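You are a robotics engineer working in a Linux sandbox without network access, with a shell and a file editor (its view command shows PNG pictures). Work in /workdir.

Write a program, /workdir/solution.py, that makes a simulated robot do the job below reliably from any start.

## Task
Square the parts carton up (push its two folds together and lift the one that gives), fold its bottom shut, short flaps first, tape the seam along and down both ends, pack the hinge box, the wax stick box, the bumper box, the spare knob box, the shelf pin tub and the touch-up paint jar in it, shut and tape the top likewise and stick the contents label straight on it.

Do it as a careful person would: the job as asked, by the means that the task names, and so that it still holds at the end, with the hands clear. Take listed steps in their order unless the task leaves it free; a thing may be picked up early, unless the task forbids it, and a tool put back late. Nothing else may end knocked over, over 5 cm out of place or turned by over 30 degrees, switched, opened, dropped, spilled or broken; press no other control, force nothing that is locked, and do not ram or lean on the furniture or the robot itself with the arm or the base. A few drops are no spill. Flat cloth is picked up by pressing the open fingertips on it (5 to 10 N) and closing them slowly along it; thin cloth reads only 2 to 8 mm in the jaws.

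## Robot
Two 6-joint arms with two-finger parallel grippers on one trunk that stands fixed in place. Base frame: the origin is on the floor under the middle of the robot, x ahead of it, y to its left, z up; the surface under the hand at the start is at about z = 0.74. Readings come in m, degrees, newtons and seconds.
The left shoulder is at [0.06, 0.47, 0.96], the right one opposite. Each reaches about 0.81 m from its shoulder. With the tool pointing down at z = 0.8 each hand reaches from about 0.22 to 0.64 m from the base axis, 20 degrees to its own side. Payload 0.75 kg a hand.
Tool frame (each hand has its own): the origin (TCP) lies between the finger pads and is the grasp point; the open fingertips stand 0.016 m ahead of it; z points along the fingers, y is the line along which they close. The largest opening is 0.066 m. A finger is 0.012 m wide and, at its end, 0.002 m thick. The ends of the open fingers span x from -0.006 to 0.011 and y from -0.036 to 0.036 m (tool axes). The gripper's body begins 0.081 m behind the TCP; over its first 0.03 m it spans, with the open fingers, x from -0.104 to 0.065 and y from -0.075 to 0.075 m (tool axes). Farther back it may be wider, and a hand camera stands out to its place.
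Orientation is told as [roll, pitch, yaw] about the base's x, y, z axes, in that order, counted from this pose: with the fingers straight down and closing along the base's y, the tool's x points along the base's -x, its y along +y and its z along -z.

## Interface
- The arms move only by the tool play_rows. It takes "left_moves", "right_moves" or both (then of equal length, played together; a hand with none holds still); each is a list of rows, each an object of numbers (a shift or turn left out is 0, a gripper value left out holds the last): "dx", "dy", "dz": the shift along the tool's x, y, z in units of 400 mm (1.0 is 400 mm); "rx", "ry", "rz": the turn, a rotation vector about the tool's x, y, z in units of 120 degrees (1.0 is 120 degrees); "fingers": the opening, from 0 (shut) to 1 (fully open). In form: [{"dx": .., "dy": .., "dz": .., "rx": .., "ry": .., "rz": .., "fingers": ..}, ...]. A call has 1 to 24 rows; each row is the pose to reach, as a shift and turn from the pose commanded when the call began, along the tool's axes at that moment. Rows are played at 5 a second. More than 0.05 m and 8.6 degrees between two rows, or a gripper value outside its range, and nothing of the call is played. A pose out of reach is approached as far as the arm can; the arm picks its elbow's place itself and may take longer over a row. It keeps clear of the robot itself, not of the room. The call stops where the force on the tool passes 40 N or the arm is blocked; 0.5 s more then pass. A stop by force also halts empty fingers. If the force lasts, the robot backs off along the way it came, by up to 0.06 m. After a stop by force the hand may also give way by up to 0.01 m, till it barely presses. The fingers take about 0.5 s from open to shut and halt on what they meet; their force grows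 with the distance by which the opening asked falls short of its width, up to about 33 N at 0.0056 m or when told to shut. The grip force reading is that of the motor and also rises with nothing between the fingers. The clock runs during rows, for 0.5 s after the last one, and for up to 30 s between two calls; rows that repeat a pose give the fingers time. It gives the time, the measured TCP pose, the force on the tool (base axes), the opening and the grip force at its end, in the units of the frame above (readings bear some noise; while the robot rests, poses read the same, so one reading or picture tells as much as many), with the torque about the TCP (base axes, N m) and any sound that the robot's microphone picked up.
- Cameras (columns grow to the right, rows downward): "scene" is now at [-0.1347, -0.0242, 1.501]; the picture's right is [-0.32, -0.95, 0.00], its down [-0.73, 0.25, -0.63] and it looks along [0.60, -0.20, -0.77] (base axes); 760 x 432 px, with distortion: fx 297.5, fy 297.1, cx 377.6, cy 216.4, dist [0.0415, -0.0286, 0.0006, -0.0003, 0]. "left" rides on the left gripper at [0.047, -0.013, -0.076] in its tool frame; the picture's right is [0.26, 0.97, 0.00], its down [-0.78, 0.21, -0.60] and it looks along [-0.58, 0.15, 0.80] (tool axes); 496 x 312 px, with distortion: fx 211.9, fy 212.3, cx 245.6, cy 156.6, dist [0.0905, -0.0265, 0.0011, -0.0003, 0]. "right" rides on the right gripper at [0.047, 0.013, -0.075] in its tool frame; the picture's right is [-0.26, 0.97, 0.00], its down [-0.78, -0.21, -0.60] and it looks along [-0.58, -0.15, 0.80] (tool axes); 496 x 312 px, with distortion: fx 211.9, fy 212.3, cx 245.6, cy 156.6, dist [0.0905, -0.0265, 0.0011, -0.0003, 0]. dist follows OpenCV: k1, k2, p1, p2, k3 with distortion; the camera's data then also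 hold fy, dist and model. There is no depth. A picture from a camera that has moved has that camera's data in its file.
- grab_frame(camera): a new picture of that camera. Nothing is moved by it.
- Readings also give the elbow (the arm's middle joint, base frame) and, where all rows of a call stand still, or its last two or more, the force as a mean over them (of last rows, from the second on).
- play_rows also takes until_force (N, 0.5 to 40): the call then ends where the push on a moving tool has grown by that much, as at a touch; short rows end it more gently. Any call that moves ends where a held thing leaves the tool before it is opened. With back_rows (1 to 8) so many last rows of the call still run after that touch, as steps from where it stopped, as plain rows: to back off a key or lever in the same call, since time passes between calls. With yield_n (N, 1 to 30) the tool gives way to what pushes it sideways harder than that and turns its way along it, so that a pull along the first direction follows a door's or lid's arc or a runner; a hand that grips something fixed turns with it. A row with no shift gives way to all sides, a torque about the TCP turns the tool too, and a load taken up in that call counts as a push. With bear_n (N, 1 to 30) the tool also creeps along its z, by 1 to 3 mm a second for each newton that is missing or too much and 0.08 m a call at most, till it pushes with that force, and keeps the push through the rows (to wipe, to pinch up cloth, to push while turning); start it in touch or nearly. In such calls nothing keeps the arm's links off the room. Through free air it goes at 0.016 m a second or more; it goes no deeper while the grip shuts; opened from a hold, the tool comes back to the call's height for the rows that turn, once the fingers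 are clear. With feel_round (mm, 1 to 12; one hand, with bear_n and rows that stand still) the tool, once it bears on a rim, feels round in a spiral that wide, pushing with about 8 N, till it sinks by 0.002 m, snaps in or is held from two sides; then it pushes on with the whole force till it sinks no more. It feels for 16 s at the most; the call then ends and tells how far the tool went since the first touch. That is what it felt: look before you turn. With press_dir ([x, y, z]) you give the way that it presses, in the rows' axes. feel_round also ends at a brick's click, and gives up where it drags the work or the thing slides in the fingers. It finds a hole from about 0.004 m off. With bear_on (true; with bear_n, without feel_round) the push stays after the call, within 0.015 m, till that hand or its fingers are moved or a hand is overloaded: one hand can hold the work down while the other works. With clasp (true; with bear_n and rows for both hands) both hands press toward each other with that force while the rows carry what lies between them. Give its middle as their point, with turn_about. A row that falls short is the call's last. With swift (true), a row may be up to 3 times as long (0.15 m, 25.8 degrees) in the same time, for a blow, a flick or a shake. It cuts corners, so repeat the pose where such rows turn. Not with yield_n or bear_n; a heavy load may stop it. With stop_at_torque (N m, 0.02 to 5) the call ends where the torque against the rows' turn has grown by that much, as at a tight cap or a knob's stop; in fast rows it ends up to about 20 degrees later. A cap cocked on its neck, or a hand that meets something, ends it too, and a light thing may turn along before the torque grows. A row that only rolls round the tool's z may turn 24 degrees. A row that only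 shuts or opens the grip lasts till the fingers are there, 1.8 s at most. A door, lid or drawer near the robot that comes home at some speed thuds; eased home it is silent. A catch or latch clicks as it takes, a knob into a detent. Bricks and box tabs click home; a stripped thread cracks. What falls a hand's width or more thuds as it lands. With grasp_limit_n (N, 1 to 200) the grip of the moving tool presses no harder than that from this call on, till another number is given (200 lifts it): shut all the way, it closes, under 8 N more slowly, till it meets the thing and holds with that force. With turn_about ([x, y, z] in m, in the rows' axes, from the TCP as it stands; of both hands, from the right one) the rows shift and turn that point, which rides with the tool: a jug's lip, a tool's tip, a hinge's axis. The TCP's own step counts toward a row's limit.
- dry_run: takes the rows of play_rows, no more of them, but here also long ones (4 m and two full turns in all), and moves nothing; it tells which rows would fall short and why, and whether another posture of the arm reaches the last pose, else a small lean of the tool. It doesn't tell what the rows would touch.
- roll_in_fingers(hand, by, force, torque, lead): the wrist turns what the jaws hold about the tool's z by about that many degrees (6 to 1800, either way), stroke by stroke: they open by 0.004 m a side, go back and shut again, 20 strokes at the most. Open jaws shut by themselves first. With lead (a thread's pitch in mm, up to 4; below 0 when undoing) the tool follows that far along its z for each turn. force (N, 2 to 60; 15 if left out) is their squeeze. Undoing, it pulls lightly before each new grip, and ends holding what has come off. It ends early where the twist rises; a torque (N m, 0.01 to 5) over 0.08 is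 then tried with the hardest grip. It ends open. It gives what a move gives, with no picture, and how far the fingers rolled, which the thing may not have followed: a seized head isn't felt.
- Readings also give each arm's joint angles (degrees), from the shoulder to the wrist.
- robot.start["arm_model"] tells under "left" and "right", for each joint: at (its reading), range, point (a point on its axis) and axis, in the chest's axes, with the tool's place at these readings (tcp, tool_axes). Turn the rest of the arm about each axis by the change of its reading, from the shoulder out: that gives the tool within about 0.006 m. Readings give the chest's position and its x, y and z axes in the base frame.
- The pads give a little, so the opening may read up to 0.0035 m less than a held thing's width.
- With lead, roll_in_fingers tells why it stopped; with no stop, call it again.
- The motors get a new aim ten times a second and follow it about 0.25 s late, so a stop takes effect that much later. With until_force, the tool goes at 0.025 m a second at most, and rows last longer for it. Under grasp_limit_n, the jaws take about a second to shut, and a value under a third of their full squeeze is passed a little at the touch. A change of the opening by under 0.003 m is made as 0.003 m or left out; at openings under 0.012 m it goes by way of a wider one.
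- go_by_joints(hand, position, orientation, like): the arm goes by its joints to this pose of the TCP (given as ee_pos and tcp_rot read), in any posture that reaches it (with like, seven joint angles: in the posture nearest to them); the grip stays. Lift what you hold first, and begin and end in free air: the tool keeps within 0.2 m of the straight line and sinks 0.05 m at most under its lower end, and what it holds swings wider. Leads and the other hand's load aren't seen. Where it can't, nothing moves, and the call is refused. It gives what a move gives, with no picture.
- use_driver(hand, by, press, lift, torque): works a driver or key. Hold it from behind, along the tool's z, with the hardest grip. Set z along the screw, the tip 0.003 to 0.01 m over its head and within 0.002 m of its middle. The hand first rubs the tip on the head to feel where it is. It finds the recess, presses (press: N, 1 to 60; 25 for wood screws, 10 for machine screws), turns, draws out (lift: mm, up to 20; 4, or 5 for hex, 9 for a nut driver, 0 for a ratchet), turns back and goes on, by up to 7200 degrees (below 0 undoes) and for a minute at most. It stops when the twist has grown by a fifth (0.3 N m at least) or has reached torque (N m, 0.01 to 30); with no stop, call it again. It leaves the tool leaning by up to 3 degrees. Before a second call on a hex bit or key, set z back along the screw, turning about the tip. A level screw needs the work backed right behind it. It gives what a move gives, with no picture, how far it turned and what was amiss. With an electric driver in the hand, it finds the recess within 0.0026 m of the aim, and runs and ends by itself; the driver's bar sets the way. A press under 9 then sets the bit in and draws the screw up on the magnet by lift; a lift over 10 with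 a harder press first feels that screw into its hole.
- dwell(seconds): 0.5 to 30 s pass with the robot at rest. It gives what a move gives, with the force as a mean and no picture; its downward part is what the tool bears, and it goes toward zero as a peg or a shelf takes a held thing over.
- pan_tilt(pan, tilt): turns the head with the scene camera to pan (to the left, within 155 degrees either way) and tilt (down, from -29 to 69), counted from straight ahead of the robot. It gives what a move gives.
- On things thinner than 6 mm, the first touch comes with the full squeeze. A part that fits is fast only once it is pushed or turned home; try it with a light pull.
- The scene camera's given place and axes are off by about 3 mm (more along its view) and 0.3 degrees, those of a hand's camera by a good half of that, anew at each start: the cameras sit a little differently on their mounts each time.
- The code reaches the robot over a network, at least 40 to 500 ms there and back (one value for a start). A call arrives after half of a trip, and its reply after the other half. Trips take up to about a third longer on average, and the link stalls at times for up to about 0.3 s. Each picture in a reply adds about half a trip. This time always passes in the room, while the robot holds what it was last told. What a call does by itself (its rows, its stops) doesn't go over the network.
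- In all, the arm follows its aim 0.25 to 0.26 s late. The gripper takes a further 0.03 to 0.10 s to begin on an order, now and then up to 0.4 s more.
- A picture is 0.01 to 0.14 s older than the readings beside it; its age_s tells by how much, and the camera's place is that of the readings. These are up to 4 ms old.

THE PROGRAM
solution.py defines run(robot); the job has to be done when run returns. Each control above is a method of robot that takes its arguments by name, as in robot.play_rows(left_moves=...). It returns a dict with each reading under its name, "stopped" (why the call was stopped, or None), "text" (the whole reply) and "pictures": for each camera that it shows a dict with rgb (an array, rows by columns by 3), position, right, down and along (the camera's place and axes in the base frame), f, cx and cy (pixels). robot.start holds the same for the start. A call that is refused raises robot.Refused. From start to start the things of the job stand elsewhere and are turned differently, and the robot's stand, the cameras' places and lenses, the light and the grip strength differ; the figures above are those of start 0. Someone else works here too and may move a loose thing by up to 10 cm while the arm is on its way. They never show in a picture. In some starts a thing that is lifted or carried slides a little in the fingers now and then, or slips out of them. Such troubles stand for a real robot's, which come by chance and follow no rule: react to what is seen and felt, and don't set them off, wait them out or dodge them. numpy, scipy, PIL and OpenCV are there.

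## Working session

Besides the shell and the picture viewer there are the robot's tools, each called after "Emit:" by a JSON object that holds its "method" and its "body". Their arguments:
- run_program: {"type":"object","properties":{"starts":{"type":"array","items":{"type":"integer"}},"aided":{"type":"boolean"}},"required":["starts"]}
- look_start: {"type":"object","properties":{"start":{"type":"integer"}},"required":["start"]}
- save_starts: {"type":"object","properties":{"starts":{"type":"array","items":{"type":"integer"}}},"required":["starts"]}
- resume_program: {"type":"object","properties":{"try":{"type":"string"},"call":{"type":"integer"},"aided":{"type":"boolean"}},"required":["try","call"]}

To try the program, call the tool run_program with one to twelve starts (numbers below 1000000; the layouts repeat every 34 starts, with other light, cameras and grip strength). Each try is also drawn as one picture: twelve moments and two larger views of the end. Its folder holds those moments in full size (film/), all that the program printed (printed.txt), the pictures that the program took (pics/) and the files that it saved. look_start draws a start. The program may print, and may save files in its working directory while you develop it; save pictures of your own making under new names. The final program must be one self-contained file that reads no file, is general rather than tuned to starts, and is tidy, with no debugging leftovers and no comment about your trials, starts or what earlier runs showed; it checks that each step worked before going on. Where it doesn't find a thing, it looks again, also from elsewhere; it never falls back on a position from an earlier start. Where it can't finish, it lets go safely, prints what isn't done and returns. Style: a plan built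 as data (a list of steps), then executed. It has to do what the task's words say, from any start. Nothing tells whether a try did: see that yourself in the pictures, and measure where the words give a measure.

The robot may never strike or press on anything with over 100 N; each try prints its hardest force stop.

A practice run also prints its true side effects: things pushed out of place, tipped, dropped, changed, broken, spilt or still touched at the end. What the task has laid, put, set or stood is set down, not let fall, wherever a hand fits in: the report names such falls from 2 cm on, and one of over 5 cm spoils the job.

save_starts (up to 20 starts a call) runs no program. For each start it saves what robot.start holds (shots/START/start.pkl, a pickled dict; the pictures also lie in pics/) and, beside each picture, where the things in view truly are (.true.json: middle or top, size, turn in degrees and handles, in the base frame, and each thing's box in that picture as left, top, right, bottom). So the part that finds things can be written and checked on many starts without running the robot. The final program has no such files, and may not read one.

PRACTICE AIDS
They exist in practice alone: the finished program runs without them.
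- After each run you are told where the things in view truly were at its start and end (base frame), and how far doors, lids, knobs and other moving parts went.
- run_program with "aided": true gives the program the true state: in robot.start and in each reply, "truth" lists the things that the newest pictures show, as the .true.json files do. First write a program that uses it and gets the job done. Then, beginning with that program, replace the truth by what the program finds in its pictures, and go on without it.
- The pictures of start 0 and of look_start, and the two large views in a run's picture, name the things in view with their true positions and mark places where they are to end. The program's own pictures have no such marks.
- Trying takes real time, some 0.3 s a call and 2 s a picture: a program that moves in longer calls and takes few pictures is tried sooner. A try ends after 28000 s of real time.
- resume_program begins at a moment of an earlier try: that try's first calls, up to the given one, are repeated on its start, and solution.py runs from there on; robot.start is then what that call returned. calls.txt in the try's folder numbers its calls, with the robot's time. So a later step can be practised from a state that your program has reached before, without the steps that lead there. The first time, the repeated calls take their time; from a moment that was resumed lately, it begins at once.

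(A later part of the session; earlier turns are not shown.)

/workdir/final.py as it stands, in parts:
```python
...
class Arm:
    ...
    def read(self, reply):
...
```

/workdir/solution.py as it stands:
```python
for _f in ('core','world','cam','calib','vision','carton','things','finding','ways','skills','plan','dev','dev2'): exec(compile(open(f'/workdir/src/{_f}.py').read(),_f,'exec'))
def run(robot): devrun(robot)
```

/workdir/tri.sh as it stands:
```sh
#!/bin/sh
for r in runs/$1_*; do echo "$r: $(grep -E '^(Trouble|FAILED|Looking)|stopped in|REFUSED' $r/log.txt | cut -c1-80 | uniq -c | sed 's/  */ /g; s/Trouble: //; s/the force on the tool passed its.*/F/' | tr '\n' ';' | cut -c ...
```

Emit:
{"method": "run_program", "body": {"starts": [151,152,153,154,155,170,171,172,173,174,175,176], "aided": true}}

```text
start 151: the program ran to its end; ended at 1542 s after 817 calls; force stops 3, the hardest at 44 N; side effects: none; picture: runs/100_start151/film.png
truly, at the start (base frame, m): parts carton middle [0.47, -0.16, 0.742], turned -90.0 degrees; hinge box middle [0.379, 0.114, 0.76], turned 133.0 degrees; parts carton inside top [0.425, -0.16, 0.828], turned -90.0 degrees; wax stick box middle [0.493, -0.005, 0.751], turned 171.0 degrees; bumper box middle [0.37, 0.013, 0.75], turned 65.0 degrees; spare knob box middle [0.463, 0.06, 0.76], turned 94.0 degrees; shelf pin tub middle [0.425, 0.228, 0.757], turned -176.0 degrees; touch-up paint jar middle [0.581, 0.202, 0.761], turned 87.0 degrees; contents label middle [0.59, 0.105, 0.815], turned -90.0 degrees; parts carton left bottom flap middle [0.38, -0.125, 0.749], turned to 0.0 degrees (shut 90.0, open 0.0); parts carton front bottom flap middle [0.376, -0.16, 0.742], turned to 0.0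 degrees (shut 90.0, open 0.0); parts carton left wall middle [0.47, -0.125, 0.749], turned to 2.0 degrees (shut 90.0, open 0.0); green light lead middle [0.396, 0.32, 0.743]; parts carton back bottom flap middle [0.376, -0.33, 0.752], turned to 0.0 degrees (shut 90.0, open 0.0); green plug middle [0.506, 0.272, 0.747], turned -90.0 degrees; parts carton left top flap middle [0.56, -0.125, 0.749], turned to 0.0 degrees (shut 90.0, open 0.0)
truly, at the end (base frame, m): parts carton middle [0.47, -0.084, 0.792], turned -64.0 degrees; contents label middle [0.433, -0.102, 0.845], turned -155.0 degrees; red tape gun middle [0.492, -0.594, 0.769], turned 11.0 degrees
truly, parts that move: parts carton left bottom flap turns from 90 (shut) to 0 (open) degrees: 0 at the start, 0 to 138.8 on the way, 89.7 at the end; parts carton front bottom flap turns from 90 (shut) to 0 (open) degrees: 0 at the start, 0 to 90.3 on the way, 90 at the end; parts carton left wall turns from 90 (shut) to 0 (open) degrees: 2 at the start, 2 to 135 on the way, 89.5 at the end; parts carton back bottom flap turns from 90 (shut) to 0 (open) degrees: 0 at the start, 0 to 90.3 on the way, 90 at the end; parts carton left top flap turns from 90 (shut) to 0 (open) degrees: 0 at the start, 0 to 138.8 on the way, 90 at the end; parts carton front top flap turns from 90 (shut) to 0 (open) degrees: 0 at the start, -1.6 to 90.3 on the way, 90.3 at the end; parts carton back wall turns from 90 (shut) to 0 (open) degrees: 178 at the start, 45 to 178 on the way, 90.5 at the end; parts carton back top flap turns from 90 (shut) to 0 (open) degrees: 0 at the start, -0.2 to 90.3 on the way, 89.8 at the end

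start 152: the program ran to its end; ended at 2042 s after 915 calls; force stops 1, the hardest at 40 N; side effects: none; picture: runs/100_start152/film.png
truly, at the start (base frame, m): parts carton middle [0.457, -0.281, 0.742], turned -77.0 degrees; hinge box middle [0.361, 0.038, 0.76], turned -163.0 degrees; parts carton inside top [0.413, -0.291, 0.828], turned -77.0 degrees; wax stick box middle [0.367, -0.052, 0.751], turned 31.0 degrees; bumper box middle [0.598, 0.129, 0.75], turned 101.0 degrees; spare knob box middle [0.467, -0.089, 0.76], turned 107.0 degrees; shelf pin tub middle [0.449, 0.09, 0.757], turned 166.0 degrees; touch-up paint jar middle [0.472, 0.001, 0.761], turned 154.0 degrees; contents label middle [0.563, 0.01, 0.815], turned -89.0 degrees; parts carton left bottom flap middle [0.361, -0.266, 0.749], turned to 0.0 degrees (shut 90.0, open 0.0); parts carton front bottom flap middle [0.365, -0.301, 0.742], turned to 0.0 degrees (shut 90.0, open 0.0); parts carton left wall middle [0.449, -0.247, 0.749], turned to 2.0 degrees (shut 90.0, open 0.0); parts carton back bottom flap middle [0.402, -0.467, 0.752], turned to 0.0 degrees (shut 90.0, open 0.0); parts carton back wall middle [0.493, -0.447, 0.752], turned to 178.0 degrees (shut 90.0, open 0.0); parts carton left top flap middle [0.537, -0.227, 0.749], turned to 0.0 degrees (shut 90.0, open 0.0); parts carton front top flap middle [0.548, -0.261, 0.742], turned to 0.0 degrees (shut 90.0, open 0.0)
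truly, at the end (base frame, m): parts carton middle [0.472, -0.123, 0.792], turned -68.0 degrees; contents label middle [0.434, -0.141, 0.845], turned -159.0 degrees; red tape gun middle [0.491, -0.671, 0.769], turned 16.0 degrees
truly, parts that move: parts carton left bottom flap turns from 90 (shut) to 0 (open) degrees: 0 at the start, 0 to 138.9 on the way, 89.7 at the end; parts carton front bottom flap turns from 90 (shut) to 0 (open) degrees: 0 at the start, 0 to 90.3 on the way, 90 at the end; parts carton left wall turns from 90 (shut) to 0 (open) degrees: 2 at the start, 2 to 135 on the way, 89.8 at the end; parts carton back bottom flap turns from 90 (shut) to 0 (open) degrees: 0 at the start, 0 to 90.3 on the way, 90 at the end; parts carton back wall turns from 90 (shut) to 0 (open) degrees: 178 at the start, 45 to 178 on the way, 90.2 at the end; parts carton left top flap turns from 90 (shut) to 0 (open) degrees: 0 at the start, 0 to 138.8 on the way, 90 at the end; parts carton front top flap turns from 90 (shut) to 0 (open) degrees: 0 at the start, -1.4 to 90.3 on the way, 90.3 at the end; parts carton right bottom flap turns from 90 (shut) to 0 (open) degrees: -0 at the start, -0 to 140 on the way, 89.7 at the end

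start 153: the program ran to its end; ended at 1817 s after 932 calls; force stops 1, the hardest at 40 N; side effects: none; picture: runs/100_start153/film.png
truly, at the start (base frame, m): hinge box middle [0.33, -0.02, 0.76], turned -93.0 degrees; parts carton inside top [0.466, -0.269, 0.828], turned -112.0 degrees; wax stick box middle [0.446, -0.047, 0.751], turned 76.0 degrees; bumper box middle [0.403, 0.096, 0.75], turned -109.0 degrees; spare knob box middle [0.486, 0.122, 0.76], turned 6.0 degrees; shelf pin tub middle [0.591, -0.104, 0.757], turned -70.0 degrees; touch-up paint jar middle [0.512, 0.004, 0.761], turned 174.0 degrees; contents label middle [0.597, 0.027, 0.815], turned -79.0 degrees; parts carton back bottom flap middle [0.356, -0.408, 0.752], turned to 0.0 degrees (shut 90.0, open 0.0); parts carton back wall middle [0.443, -0.443, 0.752], turned to 178.0 degrees (shut 90.0, open 0.0); parts carton right bottom flap middle [0.346, -0.442, 0.745], turned to -0.0 degrees (shut 90.0, open 0.0); parts carton front bottom flap middle [0.42, -0.251, 0.742], turned to 0.0 degrees (shut 90.0, open 0.0); parts carton left bottom flap middle [0.437, -0.22, 0.749], turned to 0.0 degrees (shut 90.0, open 0.0); parts carton left wall middle [0.52, -0.254, 0.749], turned to 2.0 degrees (shut 90.0, open 0.0); parts carton back top flap middle [0.529, -0.479, 0.752], turned to 0.0 degrees (shut 90.0, open 0.0); parts carton front top flap middle [0.594, -0.322, 0.742], turned to 0.0 degrees (shut 90.0, open 0.0)
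truly, at the end (base frame, m): parts carton middle [0.482, -0.086, 0.792], turned -64.0 degrees; contents label middle [0.446, -0.106, 0.845], turned -155.0 degrees; red tape gun middle [0.485, -0.695, 0.769], turned -6.0 degrees
truly, parts that move: parts carton back bottom flap turns from 90 (shut) to 0 (open) degrees: 0 at the start, 0 to 90.3 on the way, 90 at the end; parts carton back wall turns from 90 (shut) to 0 (open) degrees: 178 at the start, 45 to 178 on the way, 90.3 at the end; parts carton right bottom flap turns from 90 (shut) to 0 (open) degrees: -0 at the start, -0 to 139.6 on the way, 89.7 at the end; parts carton front bottom flap turns from 90 (shut) to 0 (open) degrees: 0 at the start, 0 to 90.3 on the way, 90 at the end; parts carton left bottom flap turns from 90 (shut) to 0 (open) degrees: 0 at the start, 0 to 138.9 on the way, 89.7 at the end; parts carton left wall turns from 90 (shut) to 0 (open) degrees: 2 at the start, 2 to 135 on the way, 89.7 at the end; parts carton back top flap turns from 90 (shut) to 0 (open) degrees: 0 at the start, -0.1 to 90.3 on the way, 89.8 at the end; parts carton front top flap turns from 90 (shut) to 0 (open) degrees: 0 at the start, -0.9 to 90.3 on the way, 90.3 at the end

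start 154: the program ran to its end; ended at 1812 s after 940 calls; force stops 2, the hardest at 43 N; side effects: none; picture: runs/100_start154/film.png
truly, at the start (base frame, m): parts carton middle [0.367, -0.346, 0.742], turned -85.0 degrees; hinge box middle [0.312, -0.042, 0.76], turned -103.0 degrees; parts carton inside top [0.322, -0.35, 0.828], turned -85.0 degrees; wax stick box middle [0.285, -0.137, 0.751], turned -31.0 degrees; bumper box middle [0.46, -0.042, 0.75], turned -130.0 degrees; spare knob box middle [0.375, -0.169, 0.76], turned -50.0 degrees; shelf pin tub middle [0.545, -0.011, 0.757], turned -178.0 degrees; touch-up paint jar middle [0.467, -0.151, 0.761], turned -72.0 degrees; contents label middle [0.568, -0.141, 0.815], turned -99.0 degrees; green light lead middle [0.346, 0.12, 0.743]; parts carton left bottom flap middle [0.274, -0.32, 0.749], turned to 0.0 degrees (shut 90.0, open 0.0); green plug middle [0.456, 0.072, 0.747], turned -90.0 degrees; parts carton front bottom flap middle [0.273, -0.355, 0.742], turned to 0.0 degrees (shut 90.0, open 0.0); parts carton left wall middle [0.364, -0.311, 0.749], turned to 2.0 degrees (shut 90.0, open 0.0); parts carton back bottom flap middle [0.29, -0.524, 0.752], turned to 0.0 degrees (shut 90.0, open 0.0); green plug middle [0.456, 0.168, 0.747], turned -90.0 degrees
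truly, at the end (base frame, m): parts carton middle [0.447, -0.174, 0.792], turned -66.0 degrees; contents label middle [0.411, -0.193, 0.845], turned -156.0 degrees
truly, parts that move: parts carton left bottom flap turns from 90 (shut) to 0 (open) degrees: 0 at the start, 0 to 138.5 on the way, 89.7 at the end; parts carton front bottom flap turns from 90 (shut) to 0 (open) degrees: 0 at the start, 0 to 90.3 on the way, 90 at the end; parts carton left wall turns from 90 (shut) to 0 (open) degrees: 2 at the start, 2 to 135 on the way, 89.7 at the end; parts carton back bottom flap turns from 90 (shut) to 0 (open) degrees: 0 at the start, 0 to 90.3 on the way, 90 at the end; parts carton back wall turns from 90 (shut) to 0 (open) degrees: 178 at the start, 45 to 178 on the way, 90.3 at the end; parts carton back top flap turns from 90 (shut) to 0 (open) degrees: 0 at the start, 0 to 90.3 on the way, 89.7 at the end; parts carton left top flap turns from 90 (shut) to 0 (open) degrees: 0 at the start, 0 to 139 on the way, 90 at the end; parts carton front top flap turns from 90 (shut) to 0 (open) degrees: 0 at the start, 0 to 90.3 on the way, 90.3 at the end

start 155: the program ran to its end; ended at 1665 s after 836 calls; force stops 0; side effects: none; picture: runs/100_start155/film.png
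truly, at the start (base frame, m): parts carton middle [0.409, -0.161, 0.742], turned -89.0 degrees; hinge box middle [0.349, 0.135, 0.76], turned 8.0 degrees; parts carton inside top [0.364, -0.162, 0.828], turned -89.0 degrees; wax stick box middle [0.392, 0.019, 0.751], turned 49.0 degrees; bumper box middle [0.605, 0.265, 0.75], turned -19.0 degrees; spare knob box middle [0.433, 0.163, 0.76], turned -79.0 degrees; shelf pin tub middle [0.525, 0.179, 0.757], turned 83.0 degrees; touch-up paint jar middle [0.486, 0.052, 0.761], turned -14.0 degrees; contents label middle [0.599, 0.057, 0.815], turned -80.0 degrees; parts carton left bottom flap middle [0.319, -0.127, 0.749], turned to 0.0 degrees (shut 90.0, open 0.0); green light lead middle [0.396, 0.32, 0.743]; parts carton front bottom flap middle [0.315, -0.162, 0.742], turned to 0.0 degrees (shut 90.0, open 0.0); green plug middle [0.506, 0.272, 0.747], turned -90.0 degrees; parts carton left wall middle [0.408, -0.126, 0.749], turned to 2.0 degrees (shut 90.0, open 0.0); parts carton left top flap middle [0.498, -0.125, 0.749], turned to 0.0 degrees (shut 90.0, open 0.0); green plug middle [0.506, 0.368, 0.747], turned -90.0 degrees
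truly, at the end (base frame, m): parts carton middle [0.472, -0.102, 0.792], turned -64.0 degrees; contents label middle [0.436, -0.12, 0.845], turned -153.0 degrees; red tape gun middle [0.519, -0.551, 0.769], turned -8.0 degrees
truly, parts that move: parts carton left bottom flap turns from 90 (shut) to 0 (open) degrees: 0 at the start, 0 to 139.1 on the way, 89.7 at the end; parts carton front bottom flap turns from 90 (shut) to 0 (open) degrees: 0 at the start, 0 to 90.3 on the way, 90 at the end; parts carton left wall turns from 90 (shut) to 0 (open) degrees: 2 at the start, 2 to 135 on the way, 89.7 at the end; parts carton left top flap turns from 90 (shut) to 0 (open) degrees: 0 at the start, 0 to 139.2 on the way, 90 at the end; parts carton front top flap turns from 90 (shut) to 0 (open) degrees: 0 at the start, -0.8 to 90.3 on the way, 90.3 at the end; parts carton back bottom flap turns from 90 (shut) to 0 (open) degrees: 0 at the start, 0 to 90.3 on the way, 90 at the end; parts carton back wall turns from 90 (shut) to 0 (open) degrees: 178 at the start, 45 to 178 on the way, 90.3 at the end; parts carton back top flap turns from 90 (shut) to 0 (open) degrees: 0 at the start, -0.1 to 90.3 on the way, 89.7 at the end

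start 170: the program ran to its end; ended at 1936 s after 843 calls; force stops 0; side effects: none; picture: runs/100_start170/film.png
truly, at the start (base frame, m): parts carton middle [0.47, -0.26, 0.742], turned -90.0 degrees; hinge box middle [0.308, 0.049, 0.76], turned 97.0 degrees; parts carton inside top [0.425, -0.26, 0.828], turned -90.0 degrees; wax stick box middle [0.345, -0.045, 0.751], turned -89.0 degrees; bumper box middle [0.424, 0.112, 0.75], turned 159.0 degrees; spare knob box middle [0.42, -0.045, 0.76], turned -89.0 degrees; shelf pin tub middle [0.502, 0.003, 0.757], turned 146.0 degrees; touch-up paint jar middle [0.414, 0.019, 0.761], turned -159.0 degrees; contents label middle [0.59, 0.005, 0.815], turned -90.0 degrees; parts carton left bottom flap middle [0.38, -0.225, 0.749], turned to 0.0 degrees (shut 90.0, open 0.0); parts carton front bottom flap middle [0.376, -0.26, 0.742], turned to 0.0 degrees (shut 90.0, open 0.0); green light lead middle [0.396, 0.22, 0.743]; green plug middle [0.506, 0.172, 0.747], turned -90.0 degrees; parts carton left wall middle [0.47, -0.225, 0.749], turned to 2.0 degrees (shut 90.0, open 0.0); label feeder middle [0.616, 0.005, 0.777], turned -90.0 degrees; parts carton back bottom flap middle [0.376, -0.43, 0.752], turned to 0.0 degrees (shut 90.0, open 0.0)
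truly, at the end (base frame, m): parts carton middle [0.469, -0.088, 0.792], turned -64.0 degrees; contents label middle [0.43, -0.106, 0.845], turned -154.0 degrees; red tape gun middle [0.493, -0.684, 0.769], turned 9.0 degrees
truly, parts that move: parts carton left bottom flap turns from 90 (shut) to 0 (open) degrees: 0 at the start, 0 to 139.2 on the way, 89.7 at the end; parts carton front bottom flap turns from 90 (shut) to 0 (open) degrees: 0 at the start, 0 to 90.3 on the way, 90 at the end; parts carton left wall turns from 90 (shut) to 0 (open) degrees: 2 at the start, 2 to 135 on the way, 89.9 at the end; parts carton back bottom flap turns from 90 (shut) to 0 (open) degrees: 0 at the start, 0 to 90.3 on the way, 90 at the end; parts carton left top flap turns from 90 (shut) to 0 (open) degrees: 0 at the start, 0 to 139.1 on the way, 90 at the end; parts carton front top flap turns from 90 (shut) to 0 (open) degrees: 0 at the start, -1 to 90.3 on the way, 90.3 at the end; parts carton back wall turns from 90 (shut) to 0 (open) degrees: 178 at the start, 45 to 178 on the way, 90.1 at the end; parts carton back top flap turns from 90 (shut) to 0 (open) degrees: 0 at the start, 0 to 90.3 on the way, 89.7 at the end

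start 171: the program ran to its end; ended at 1916 s after 937 calls; force stops 0; side effects: none; picture: runs/100_start171/film.png
truly, at the start (base frame, m): parts carton middle [0.466, -0.309, 0.742], turned -62.0 degrees; hinge box middle [0.331, 0.101, 0.76], turned -93.0 degrees; parts carton inside top [0.426, -0.33, 0.828], turned -62.0 degrees; wax stick box middle [0.362, -0.094, 0.751], turned -116.0 degrees; bumper box middle [0.477, 0.041, 0.75], turned -142.0 degrees; spare knob box middle [0.464, -0.087, 0.76], turned 4.0 degrees; shelf pin tub middle [0.549, -0.093, 0.757], turned -83.0 degrees; touch-up paint jar middle [0.561, -0.024, 0.761], turned -80.0 degrees; contents label middle [0.592, 0.083, 0.815], turned -89.0 degrees; parts carton left bottom flap middle [0.37, -0.32, 0.749], turned to 0.0 degrees (shut 90.0, open 0.0); parts carton front bottom flap middle [0.383, -0.353, 0.742], turned to 0.0 degrees (shut 90.0, open 0.0); parts carton left wall middle [0.449, -0.278, 0.749], turned to 2.0 degrees (shut 90.0, open 0.0); parts carton back bottom flap middle [0.463, -0.503, 0.752], turned to 0.0 degrees (shut 90.0, open 0.0); parts carton back wall middle [0.546, -0.459, 0.752], turned to 178.0 degrees (shut 90.0, open 0.0); green light lead middle [0.396, 0.22, 0.743]; parts carton left top flap middle [0.529, -0.235, 0.749], turned to 0.0 degrees (shut 90.0, open 0.0)
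truly, at the end (base frame, m): parts carton middle [0.483, -0.1, 0.792], turned -64.0 degrees; contents label middle [0.447, -0.121, 0.845], turned -155.0 degrees; red tape gun middle [0.479, -0.702, 0.769], turned 3.0 degrees
truly, parts that move: parts carton left bottom flap turns from 90 (shut) to 0 (open) degrees: 0 at the start, 0 to 138.8 on the way, 89.7 at the end; parts carton front bottom flap turns from 90 (shut) to 0 (open) degrees: 0 at the start, 0 to 90.3 on the way, 90 at the end; parts carton left wall turns from 90 (shut) to 0 (open) degrees: 2 at the start, 2 to 135 on the way, 89.7 at the end; parts carton back bottom flap turns from 90 (shut) to 0 (open) degrees: 0 at the start, 0 to 90.3 on the way, 90 at the end; parts carton back wall turns from 90 (shut) to 0 (open) degrees: 178 at the start, 45 to 178 on the way, 90.3 at the end; parts carton left top flap turns from 90 (shut) to 0 (open) degrees: 0 at the start, 0 to 138.8 on the way, 90 at the end; parts carton front top flap turns from 90 (shut) to 0 (open) degrees: 0 at the start, -0.9 to 90.3 on the way, 90.3 at the end; parts carton right bottom flap turns from 90 (shut) to 0 (open) degrees: -0 at the start, -0 to 139.5 on the way, 89.7 at the end

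start 172: the program ran to its end; ended at 1965 s after 942 calls; force stops 2, the hardest at 46 N; side effects: none; picture: runs/100_start172/film.png
truly, at the start (base frame, m): parts carton middle [0.39, -0.347, 0.742], turned -68.0 degrees; hinge box middle [0.29, 0.003, 0.76], turned 63.0 degrees; parts carton inside top [0.349, -0.364, 0.828], turned -68.0 degrees; wax stick box middle [0.263, -0.143, 0.751], turned -90.0 degrees; bumper box middle [0.389, 0.055, 0.75], turned -90.0 degrees; spare knob box middle [0.537, -0.136, 0.76], turned -159.0 degrees; shelf pin tub middle [0.356, -0.123, 0.757], turned -175.0 degrees; touch-up paint jar middle [0.435, -0.099, 0.761], turned 123.0 degrees; contents label middle [0.551, 0.021, 0.815], turned -109.0 degrees; parts carton back wall middle [0.454, -0.504, 0.752], turned to 178.0 degrees (shut 90.0, open 0.0); blue plug middle [0.456, 0.403, 0.747], turned -90.0 degrees; parts carton back bottom flap middle [0.367, -0.54, 0.752], turned to 0.0 degrees (shut 90.0, open 0.0); parts carton front bottom flap middle [0.303, -0.383, 0.742], turned to 0.0 degrees (shut 90.0, open 0.0); parts carton left wall middle [0.377, -0.315, 0.749], turned to 2.0 degrees (shut 90.0, open 0.0); parts carton left bottom flap middle [0.293, -0.349, 0.749], turned to 0.0 degrees (shut 90.0, open 0.0); parts carton back top flap middle [0.541, -0.469, 0.752], turned to 0.0 degrees (shut 90.0, open 0.0)
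truly, at the end (base frame, m): parts carton middle [0.48, -0.084, 0.792], turned -64.0 degrees; contents label middle [0.443, -0.105, 0.845], turned -155.0 degrees; red tape gun middle [0.498, -0.723, 0.769], turned 11.0 degrees
truly, parts that move: parts carton back wall turns from 90 (shut) to 0 (open) degrees: 178 at the start, 45 to 178 on the way, 90.3 at the end; parts carton back bottom flap turns from 90 (shut) to 0 (open) degrees: 0 at the start, 0 to 90.3 on the way, 90 at the end; parts carton front bottom flap turns from 90 (shut) to 0 (open) degrees: 0 at the start, 0 to 90.3 on the way, 90 at the end; parts carton left wall turns from 90 (shut) to 0 (open) degrees: 2 at the start, 2 to 135 on the way, 89.7 at the end; parts carton left bottom flap turns from 90 (shut) to 0 (open) degrees: 0 at the start, 0 to 139 on the way, 89.7 at the end; parts carton back top flap turns from 90 (shut) to 0 (open) degrees: 0 at the start, 0 to 90.3 on the way, 89.8 at the end; parts carton left top flap turns from 90 (shut) to 0 (open) degrees: 0 at the start, 0 to 138.9 on the way, 90 at the end; parts carton front top flap turns from 90 (shut) to 0 (open) degrees: 0 at the start, -0.7 to 90.3 on the way, 90.3 at the end

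start 173: the program ran to its end; ended at 1637 s after 839 calls; force stops 0; side effects: none; picture: runs/100_start173/film.png
truly, at the start (base frame, m): parts carton middle [0.449, -0.255, 0.742], turned -81.0 degrees; hinge box middle [0.359, 0.121, 0.76], turned 151.0 degrees; parts carton inside top [0.405, -0.262, 0.828], turned -81.0 degrees; wax stick box middle [0.354, -0.054, 0.751], turned -25.0 degrees; bumper box middle [0.462, 0.157, 0.75], turned 173.0 degrees; spare knob box middle [0.498, 0.023, 0.76], turned 178.0 degrees; shelf pin tub middle [0.567, 0.223, 0.757], turned -2.0 degrees; touch-up paint jar middle [0.418, 0.033, 0.761], turned 138.0 degrees; contents label middle [0.576, 0.072, 0.815], turned -94.0 degrees; parts carton left bottom flap middle [0.354, -0.234, 0.749], turned to 0.0 degrees (shut 90.0, open 0.0); parts carton front bottom flap middle [0.356, -0.269, 0.742], turned to 0.0 degrees (shut 90.0, open 0.0); parts carton left wall middle [0.443, -0.22, 0.749], turned to 2.0 degrees (shut 90.0, open 0.0); parts carton left top flap middle [0.532, -0.206, 0.749], turned to 0.0 degrees (shut 90.0, open 0.0); green light lead middle [0.396, 0.27, 0.743]; parts carton front top flap middle [0.541, -0.24, 0.742], turned to 0.0 degrees (shut 90.0, open 0.0); green plug middle [0.506, 0.222, 0.747], turned -90.0 degrees
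truly, at the end (base frame, m): parts carton middle [0.472, -0.101, 0.792], turned -64.0 degrees; contents label middle [0.435, -0.12, 0.845], turned -155.0 degrees
truly, parts that move: parts carton left bottom flap turns from 90 (shut) to 0 (open) degrees: 0 at the start, 0 to 139 on the way, 89.7 at the end; parts carton front bottom flap turns from 90 (shut) to 0 (open) degrees: 0 at the start, 0 to 90.3 on the way, 90 at the end; parts carton left wall turns from 90 (shut) to 0 (open) degrees: 2 at the start, 2 to 135 on the way, 89.7 at the end; parts carton left top flap turns from 90 (shut) to 0 (open) degrees: 0 at the start, 0 to 139.1 on the way, 90 at the end; parts carton front top flap turns from 90 (shut) to 0 (open) degrees: 0 at the start, -1.1 to 90.3 on the way, 90.3 at the end; parts carton back bottom flap turns from 90 (shut) to 0 (open) degrees: 0 at the start, 0 to 90.3 on the way, 90 at the end; parts carton back wall turns from 90 (shut) to 0 (open) degrees: 178 at the start, 45 to 178 on the way, 90.3 at the end; parts carton right bottom flap turns from 90 (shut) to 0 (open) degrees: -0 at the start, -0 to 139.5 on the way, 89.7 at the end

start 174: the program ran to its end; ended at 2080 s after 979 calls; force stops 1, the hardest at 40 N; side effects: none; picture: runs/100_start174/film.png
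truly, at the start (base frame, m): parts carton middle [0.47, -0.31, 0.742], turned -90.0 degrees; hinge box middle [0.373, 0.029, 0.76], turned -73.0 degrees; parts carton inside top [0.425, -0.31, 0.828], turned -90.0 degrees; wax stick box middle [0.345, -0.095, 0.751], turned -89.0 degrees; bumper box middle [0.428, -0.076, 0.75], turned 118.0 degrees; spare knob box middle [0.573, -0.153, 0.76], turned -88.0 degrees; shelf pin tub middle [0.459, 0.076, 0.757], turned 95.0 degrees; touch-up paint jar middle [0.495, -0.095, 0.761], turned -90.0 degrees; contents label middle [0.59, -0.045, 0.815], turned -90.0 degrees; green light lead middle [0.396, 0.17, 0.743]; green plug middle [0.506, 0.122, 0.747], turned -90.0 degrees; parts carton back bottom flap middle [0.376, -0.48, 0.752], turned to 0.0 degrees (shut 90.0, open 0.0); parts carton back wall middle [0.47, -0.48, 0.752], turned to 178.0 degrees (shut 90.0, open 0.0); label feeder middle [0.616, -0.045, 0.777], turned -90.0 degrees; parts carton front bottom flap middle [0.376, -0.31, 0.742], turned to 0.0 degrees (shut 90.0, open 0.0); green plug middle [0.506, 0.218, 0.747], turned -90.0 degrees
truly, at the end (base frame, m): parts carton middle [0.46, -0.13, 0.792], turned -66.0 degrees; contents label middle [0.425, -0.147, 0.845], turned -156.0 degrees; red tape gun middle [0.487, -0.738, 0.769], turned 8.0 degrees
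truly, parts that move: parts carton back bottom flap turns from 90 (shut) to 0 (open) degrees: 0 at the start, 0 to 90.3 on the way, 90 at the end; parts carton back wall turns from 90 (shut) to 0 (open) degrees: 178 at the start, 45 to 178 on the way, 90.3 at the end; parts carton front bottom flap turns from 90 (shut) to 0 (open) degrees: 0 at the start, 0 to 90.3 on the way, 90 at the end; parts carton left wall turns from 90 (shut) to 0 (open) degrees: 2 at the start, 2 to 135 on the way, 89.7 at the end; parts carton left top flap turns from 90 (shut) to 0 (open) degrees: 0 at the start, 0 to 139.4 on the way, 90 at the end; parts carton left bottom flap turns from 90 (shut) to 0 (open) degrees: 0 at the start, 0 to 139 on the way, 89.7 at the end; parts carton back top flap turns from 90 (shut) to 0 (open) degrees: 0 at the start, -0.3 to 90.3 on the way, 89.7 at the end; parts carton right bottom flap turns from 90 (shut) to 0 (open) degrees: -0 at the start, -0 to 139.3 on the way, 89.7 at the end

start 175: the program ran to its end; ended at 1824 s after 932 calls; force stops 4, the hardest at 40 N; side effects: none; picture: runs/100_start175/film.png
truly, at the start (base frame, m): parts carton middle [0.435, -0.283, 0.742], turned -98.0 degrees; hinge box middle [0.349, 0.115, 0.76], turned 85.0 degrees; parts carton inside top [0.391, -0.276, 0.828], turned -98.0 degrees; wax stick box middle [0.358, -0.03, 0.751], turned 105.0 degrees; bumper box middle [0.633, 0.078, 0.75], turned 10.0 degrees; spare knob box middle [0.427, -0.01, 0.76], turned 77.0 degrees; shelf pin tub middle [0.508, 0.094, 0.757], turned 37.0 degrees; touch-up paint jar middle [0.442, 0.076, 0.761], turned 1.0 degrees; contents label middle [0.52, -0.04, 0.815], turned -107.0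 degrees; green light lead middle [0.396, 0.22, 0.743]; parts carton left bottom flap middle [0.351, -0.235, 0.749], turned to 0.0 degrees (shut 90.0, open 0.0); green plug middle [0.506, 0.172, 0.747], turned -90.0 degrees; parts carton front bottom flap middle [0.342, -0.269, 0.742], turned to 0.0 degrees (shut 90.0, open 0.0); label feeder middle [0.545, -0.047, 0.777], turned -107.0 degrees; parts carton left wall middle [0.44, -0.248, 0.749], turned to 2.0 degrees (shut 90.0, open 0.0); green plug middle [0.506, 0.268, 0.747], turned -90.0 degrees
truly, at the end (base frame, m): parts carton middle [0.461, -0.119, 0.792], turned -68.0 degrees; contents label middle [0.423, -0.136, 0.845], turned -158.0 degrees
truly, parts that move: parts carton left bottom flap turns from 90 (shut) to 0 (open) degrees: 0 at the start, 0 to 139.1 on the way, 89.7 at the end; parts carton front bottom flap turns from 90 (shut) to 0 (open) degrees: 0 at the start, 0 to 90.3 on the way, 90 at the end; parts carton left wall turns from 90 (shut) to 0 (open) degrees: 2 at the start, 2 to 135 on the way, 89.7 at the end; parts carton back bottom flap turns from 90 (shut) to 0 (open) degrees: 0 at the start, 0 to 90.3 on the way, 90 at the end; parts carton back wall turns from 90 (shut) to 0 (open) degrees: 178 at the start, 45 to 178 on the way, 90.3 at the end; parts carton left top flap turns from 90 (shut) to 0 (open) degrees: 0 at the start, 0 to 138.8 on the way, 90 at the end; parts carton front top flap turns from 90 (shut) to 0 (open) degrees: 0 at the start, -0.5 to 90.3 on the way, 90.3 at the end; parts carton back top flap turns from 90 (shut) to 0 (open) degrees: 0 at the start, -1.5 to 90.3 on the way, 89.8 at the end

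start 176: the program ran to its end; ended at 1964 s after 872 calls; force stops 1, the hardest at 47 N; side effects: none; picture: runs/100_start176/film.png
truly, at the start (base frame, m): hinge box middle [0.341, 0.087, 0.76], turned -66.0 degrees; parts carton inside top [0.488, -0.267, 0.828], turned -110.0 degrees; wax stick box middle [0.333, -0.062, 0.751], turned -92.0 degrees; bumper box middle [0.603, 0.121, 0.75], turned -176.0 degrees; spare knob box middle [0.496, -0.095, 0.76], turned 170.0 degrees; shelf pin tub middle [0.423, 0.07, 0.757], turned 5.0 degrees; touch-up paint jar middle [0.402, -0.037, 0.761], turned 156.0 degrees; contents label middle [0.505, 0.017, 0.815], turned -95.0 degrees; parts carton back bottom flap middle [0.383, -0.409, 0.752], turned to 0.0 degrees (shut 90.0, open 0.0); parts carton back wall middle [0.471, -0.442, 0.752], turned to 178.0 degrees (shut 90.0, open 0.0); parts carton right bottom flap middle [0.374, -0.444, 0.745], turned to -0.0 degrees (shut 90.0, open 0.0); parts carton front bottom flap middle [0.442, -0.25, 0.742], turned to 0.0 degrees (shut 90.0, open 0.0); parts carton left bottom flap middle [0.458, -0.219, 0.749], turned to 0.0 degrees (shut 90.0, open 0.0); label feeder middle [0.531, 0.015, 0.777], turned -95.0 degrees; parts carton left wall middle [0.542, -0.25, 0.749], turned to 2.0 degrees (shut 90.0, open 0.0); parts carton back top flap middle [0.559, -0.475, 0.752], turned to 0.0 degrees (shut 90.0, open 0.0)
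truly, at the end (base frame, m): parts carton middle [0.439, -0.09, 0.792], turned -71.0 degrees; contents label middle [0.4, -0.104, 0.845], turned -162.0 degrees
truly, parts that move: parts carton back bottom flap turns from 90 (shut) to 0 (open) degrees: 0 at the start, 0 to 90.3 on the way, 90 at the end; parts carton back wall turns from 90 (shut) to 0 (open) degrees: 178 at the start, 45 to 178 on the way, 90.3 at the end; parts carton right bottom flap turns from 90 (shut) to 0 (open) degrees: -0 at the start, -0 to 139.5 on the way, 89.7 at the end; parts carton front bottom flap turns from 90 (shut) to 0 (open) degrees: 0 at the start, 0 to 90.3 on the way, 90 at the end; parts carton left bottom flap turns from 90 (shut) to 0 (open) degrees: 0 at the start, 0 to 138.9 on the way, 89.7 at the end; parts carton left wall turns from 90 (shut) to 0 (open) degrees: 2 at the start, 2 to 135 on the way, 89.7 at the end; parts carton back top flap turns from 90 (shut) to 0 (open) degrees: 0 at the start, 0 to 90.3 on the way, 89.6 at the end; parts carton left top flap turns from 90 (shut) to 0 (open) degrees: 0 at the start, 0 to 139.2 on the way, 90 at the end
```

```bash
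cd /workdir && python3 build.py && cmp final.py /tmp/w/final_v1.py; cp final.py solution.py && wc -l solution.py && python3 -c "import ast;ast.parse(open('solution.py').read())" && ./tri.sh 100 | tail -60
```

```text
look 4 shape to the pictures. PLAN, at the end, lists the steps; each one looks before it acts and checks what it has done.
2746 lines 132313 bytes
2746 solution.py
runs/100_start151:  1 >> 139 ['stopped in row 4 (left hand): F; 1 >> 140 ['stopped in row 4 (left hand): F; 1 >> 141 ['stopped in row 4 (left hand): F; 1 >> REFUSED 471 go_by_joints it found no way there; nothing moved [ 47. -6. ;
runs/100_start152:  1 >> 645 ['stopped in row 1 (left hand): F;
runs/100_start153:  1 >> 211 ['stopped in row 5 (left hand): F;
runs/100_start154:  1 >> 89 ['stopped in row 5 (left hand): F; 1 >> REFUSED 107 go_by_joints it found no way there; nothing moved [-26. -2. ; 1 >> 289 ['stopped in row 4 (left hand): F;
runs/100_start155:  1 >> REFUSED 697 go_by_joints it found no way there; nothing moved [ -4. 9. ;
runs/100_start170:  1 >> REFUSED 183 go_by_joints it found no way there; nothing moved [-17. 16. ; 1 >> REFUSED 477 go_by_joints it found no way there; nothing moved [ 49. -4. ;
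runs/100_start171:  1 >> REFUSED 590 go_by_joints it found no way there; nothing moved [ 48. -8. ;
runs/100_start172:  1 the fingers missed the bumper box; 1 >> REFUSED 204 go_by_joints it found no way there; nothing moved [ 32. 14. ; 1 >> 290 ['stopped in row 16 (right hand): F; 1 >> 311 ['stopped in row 5 (left hand): F;
runs/100_start173:  1 >> 83 ['stopped in row 5 (left hand): the held thing left the tool; the comma; 1 something slipped out of the left hand; 1 >> REFUSED 197 go_by_joints it found no way there; nothing moved [ -29. 13.;
runs/100_start174:  1 the carton does not stay open; 1 the tape gun has turned in the fingers; 1 >> 480 ['heard: rip', 'stopped in row 4 (right hand): the force on the tool p; 1 >> 696 ['stopped in row 5 (left hand): the held thing left the tool; the comm; 1 something slipped out of the left hand; 1 >> REFUSED 943 go_by_joints it found no way there; nothing moved [47. 41. 0.;
runs/100_start175:  1 >> 259 ['stopped in row 3 (left hand): F; 1 the hands do not bear on the carton's folds; 1 >> 288 ['stopped in row 4 (left hand): F; 1 the hands do not bear on the carton's folds; 1 >> 315 ['stopped in row 3 (left hand): F; 1 the hands do not bear on the carton's folds; 1 >> 337 ['stopped in row 4 (left hand): F;
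runs/100_start176:  1 >> 264 ['stopped in row 15 (right hand): F;
```

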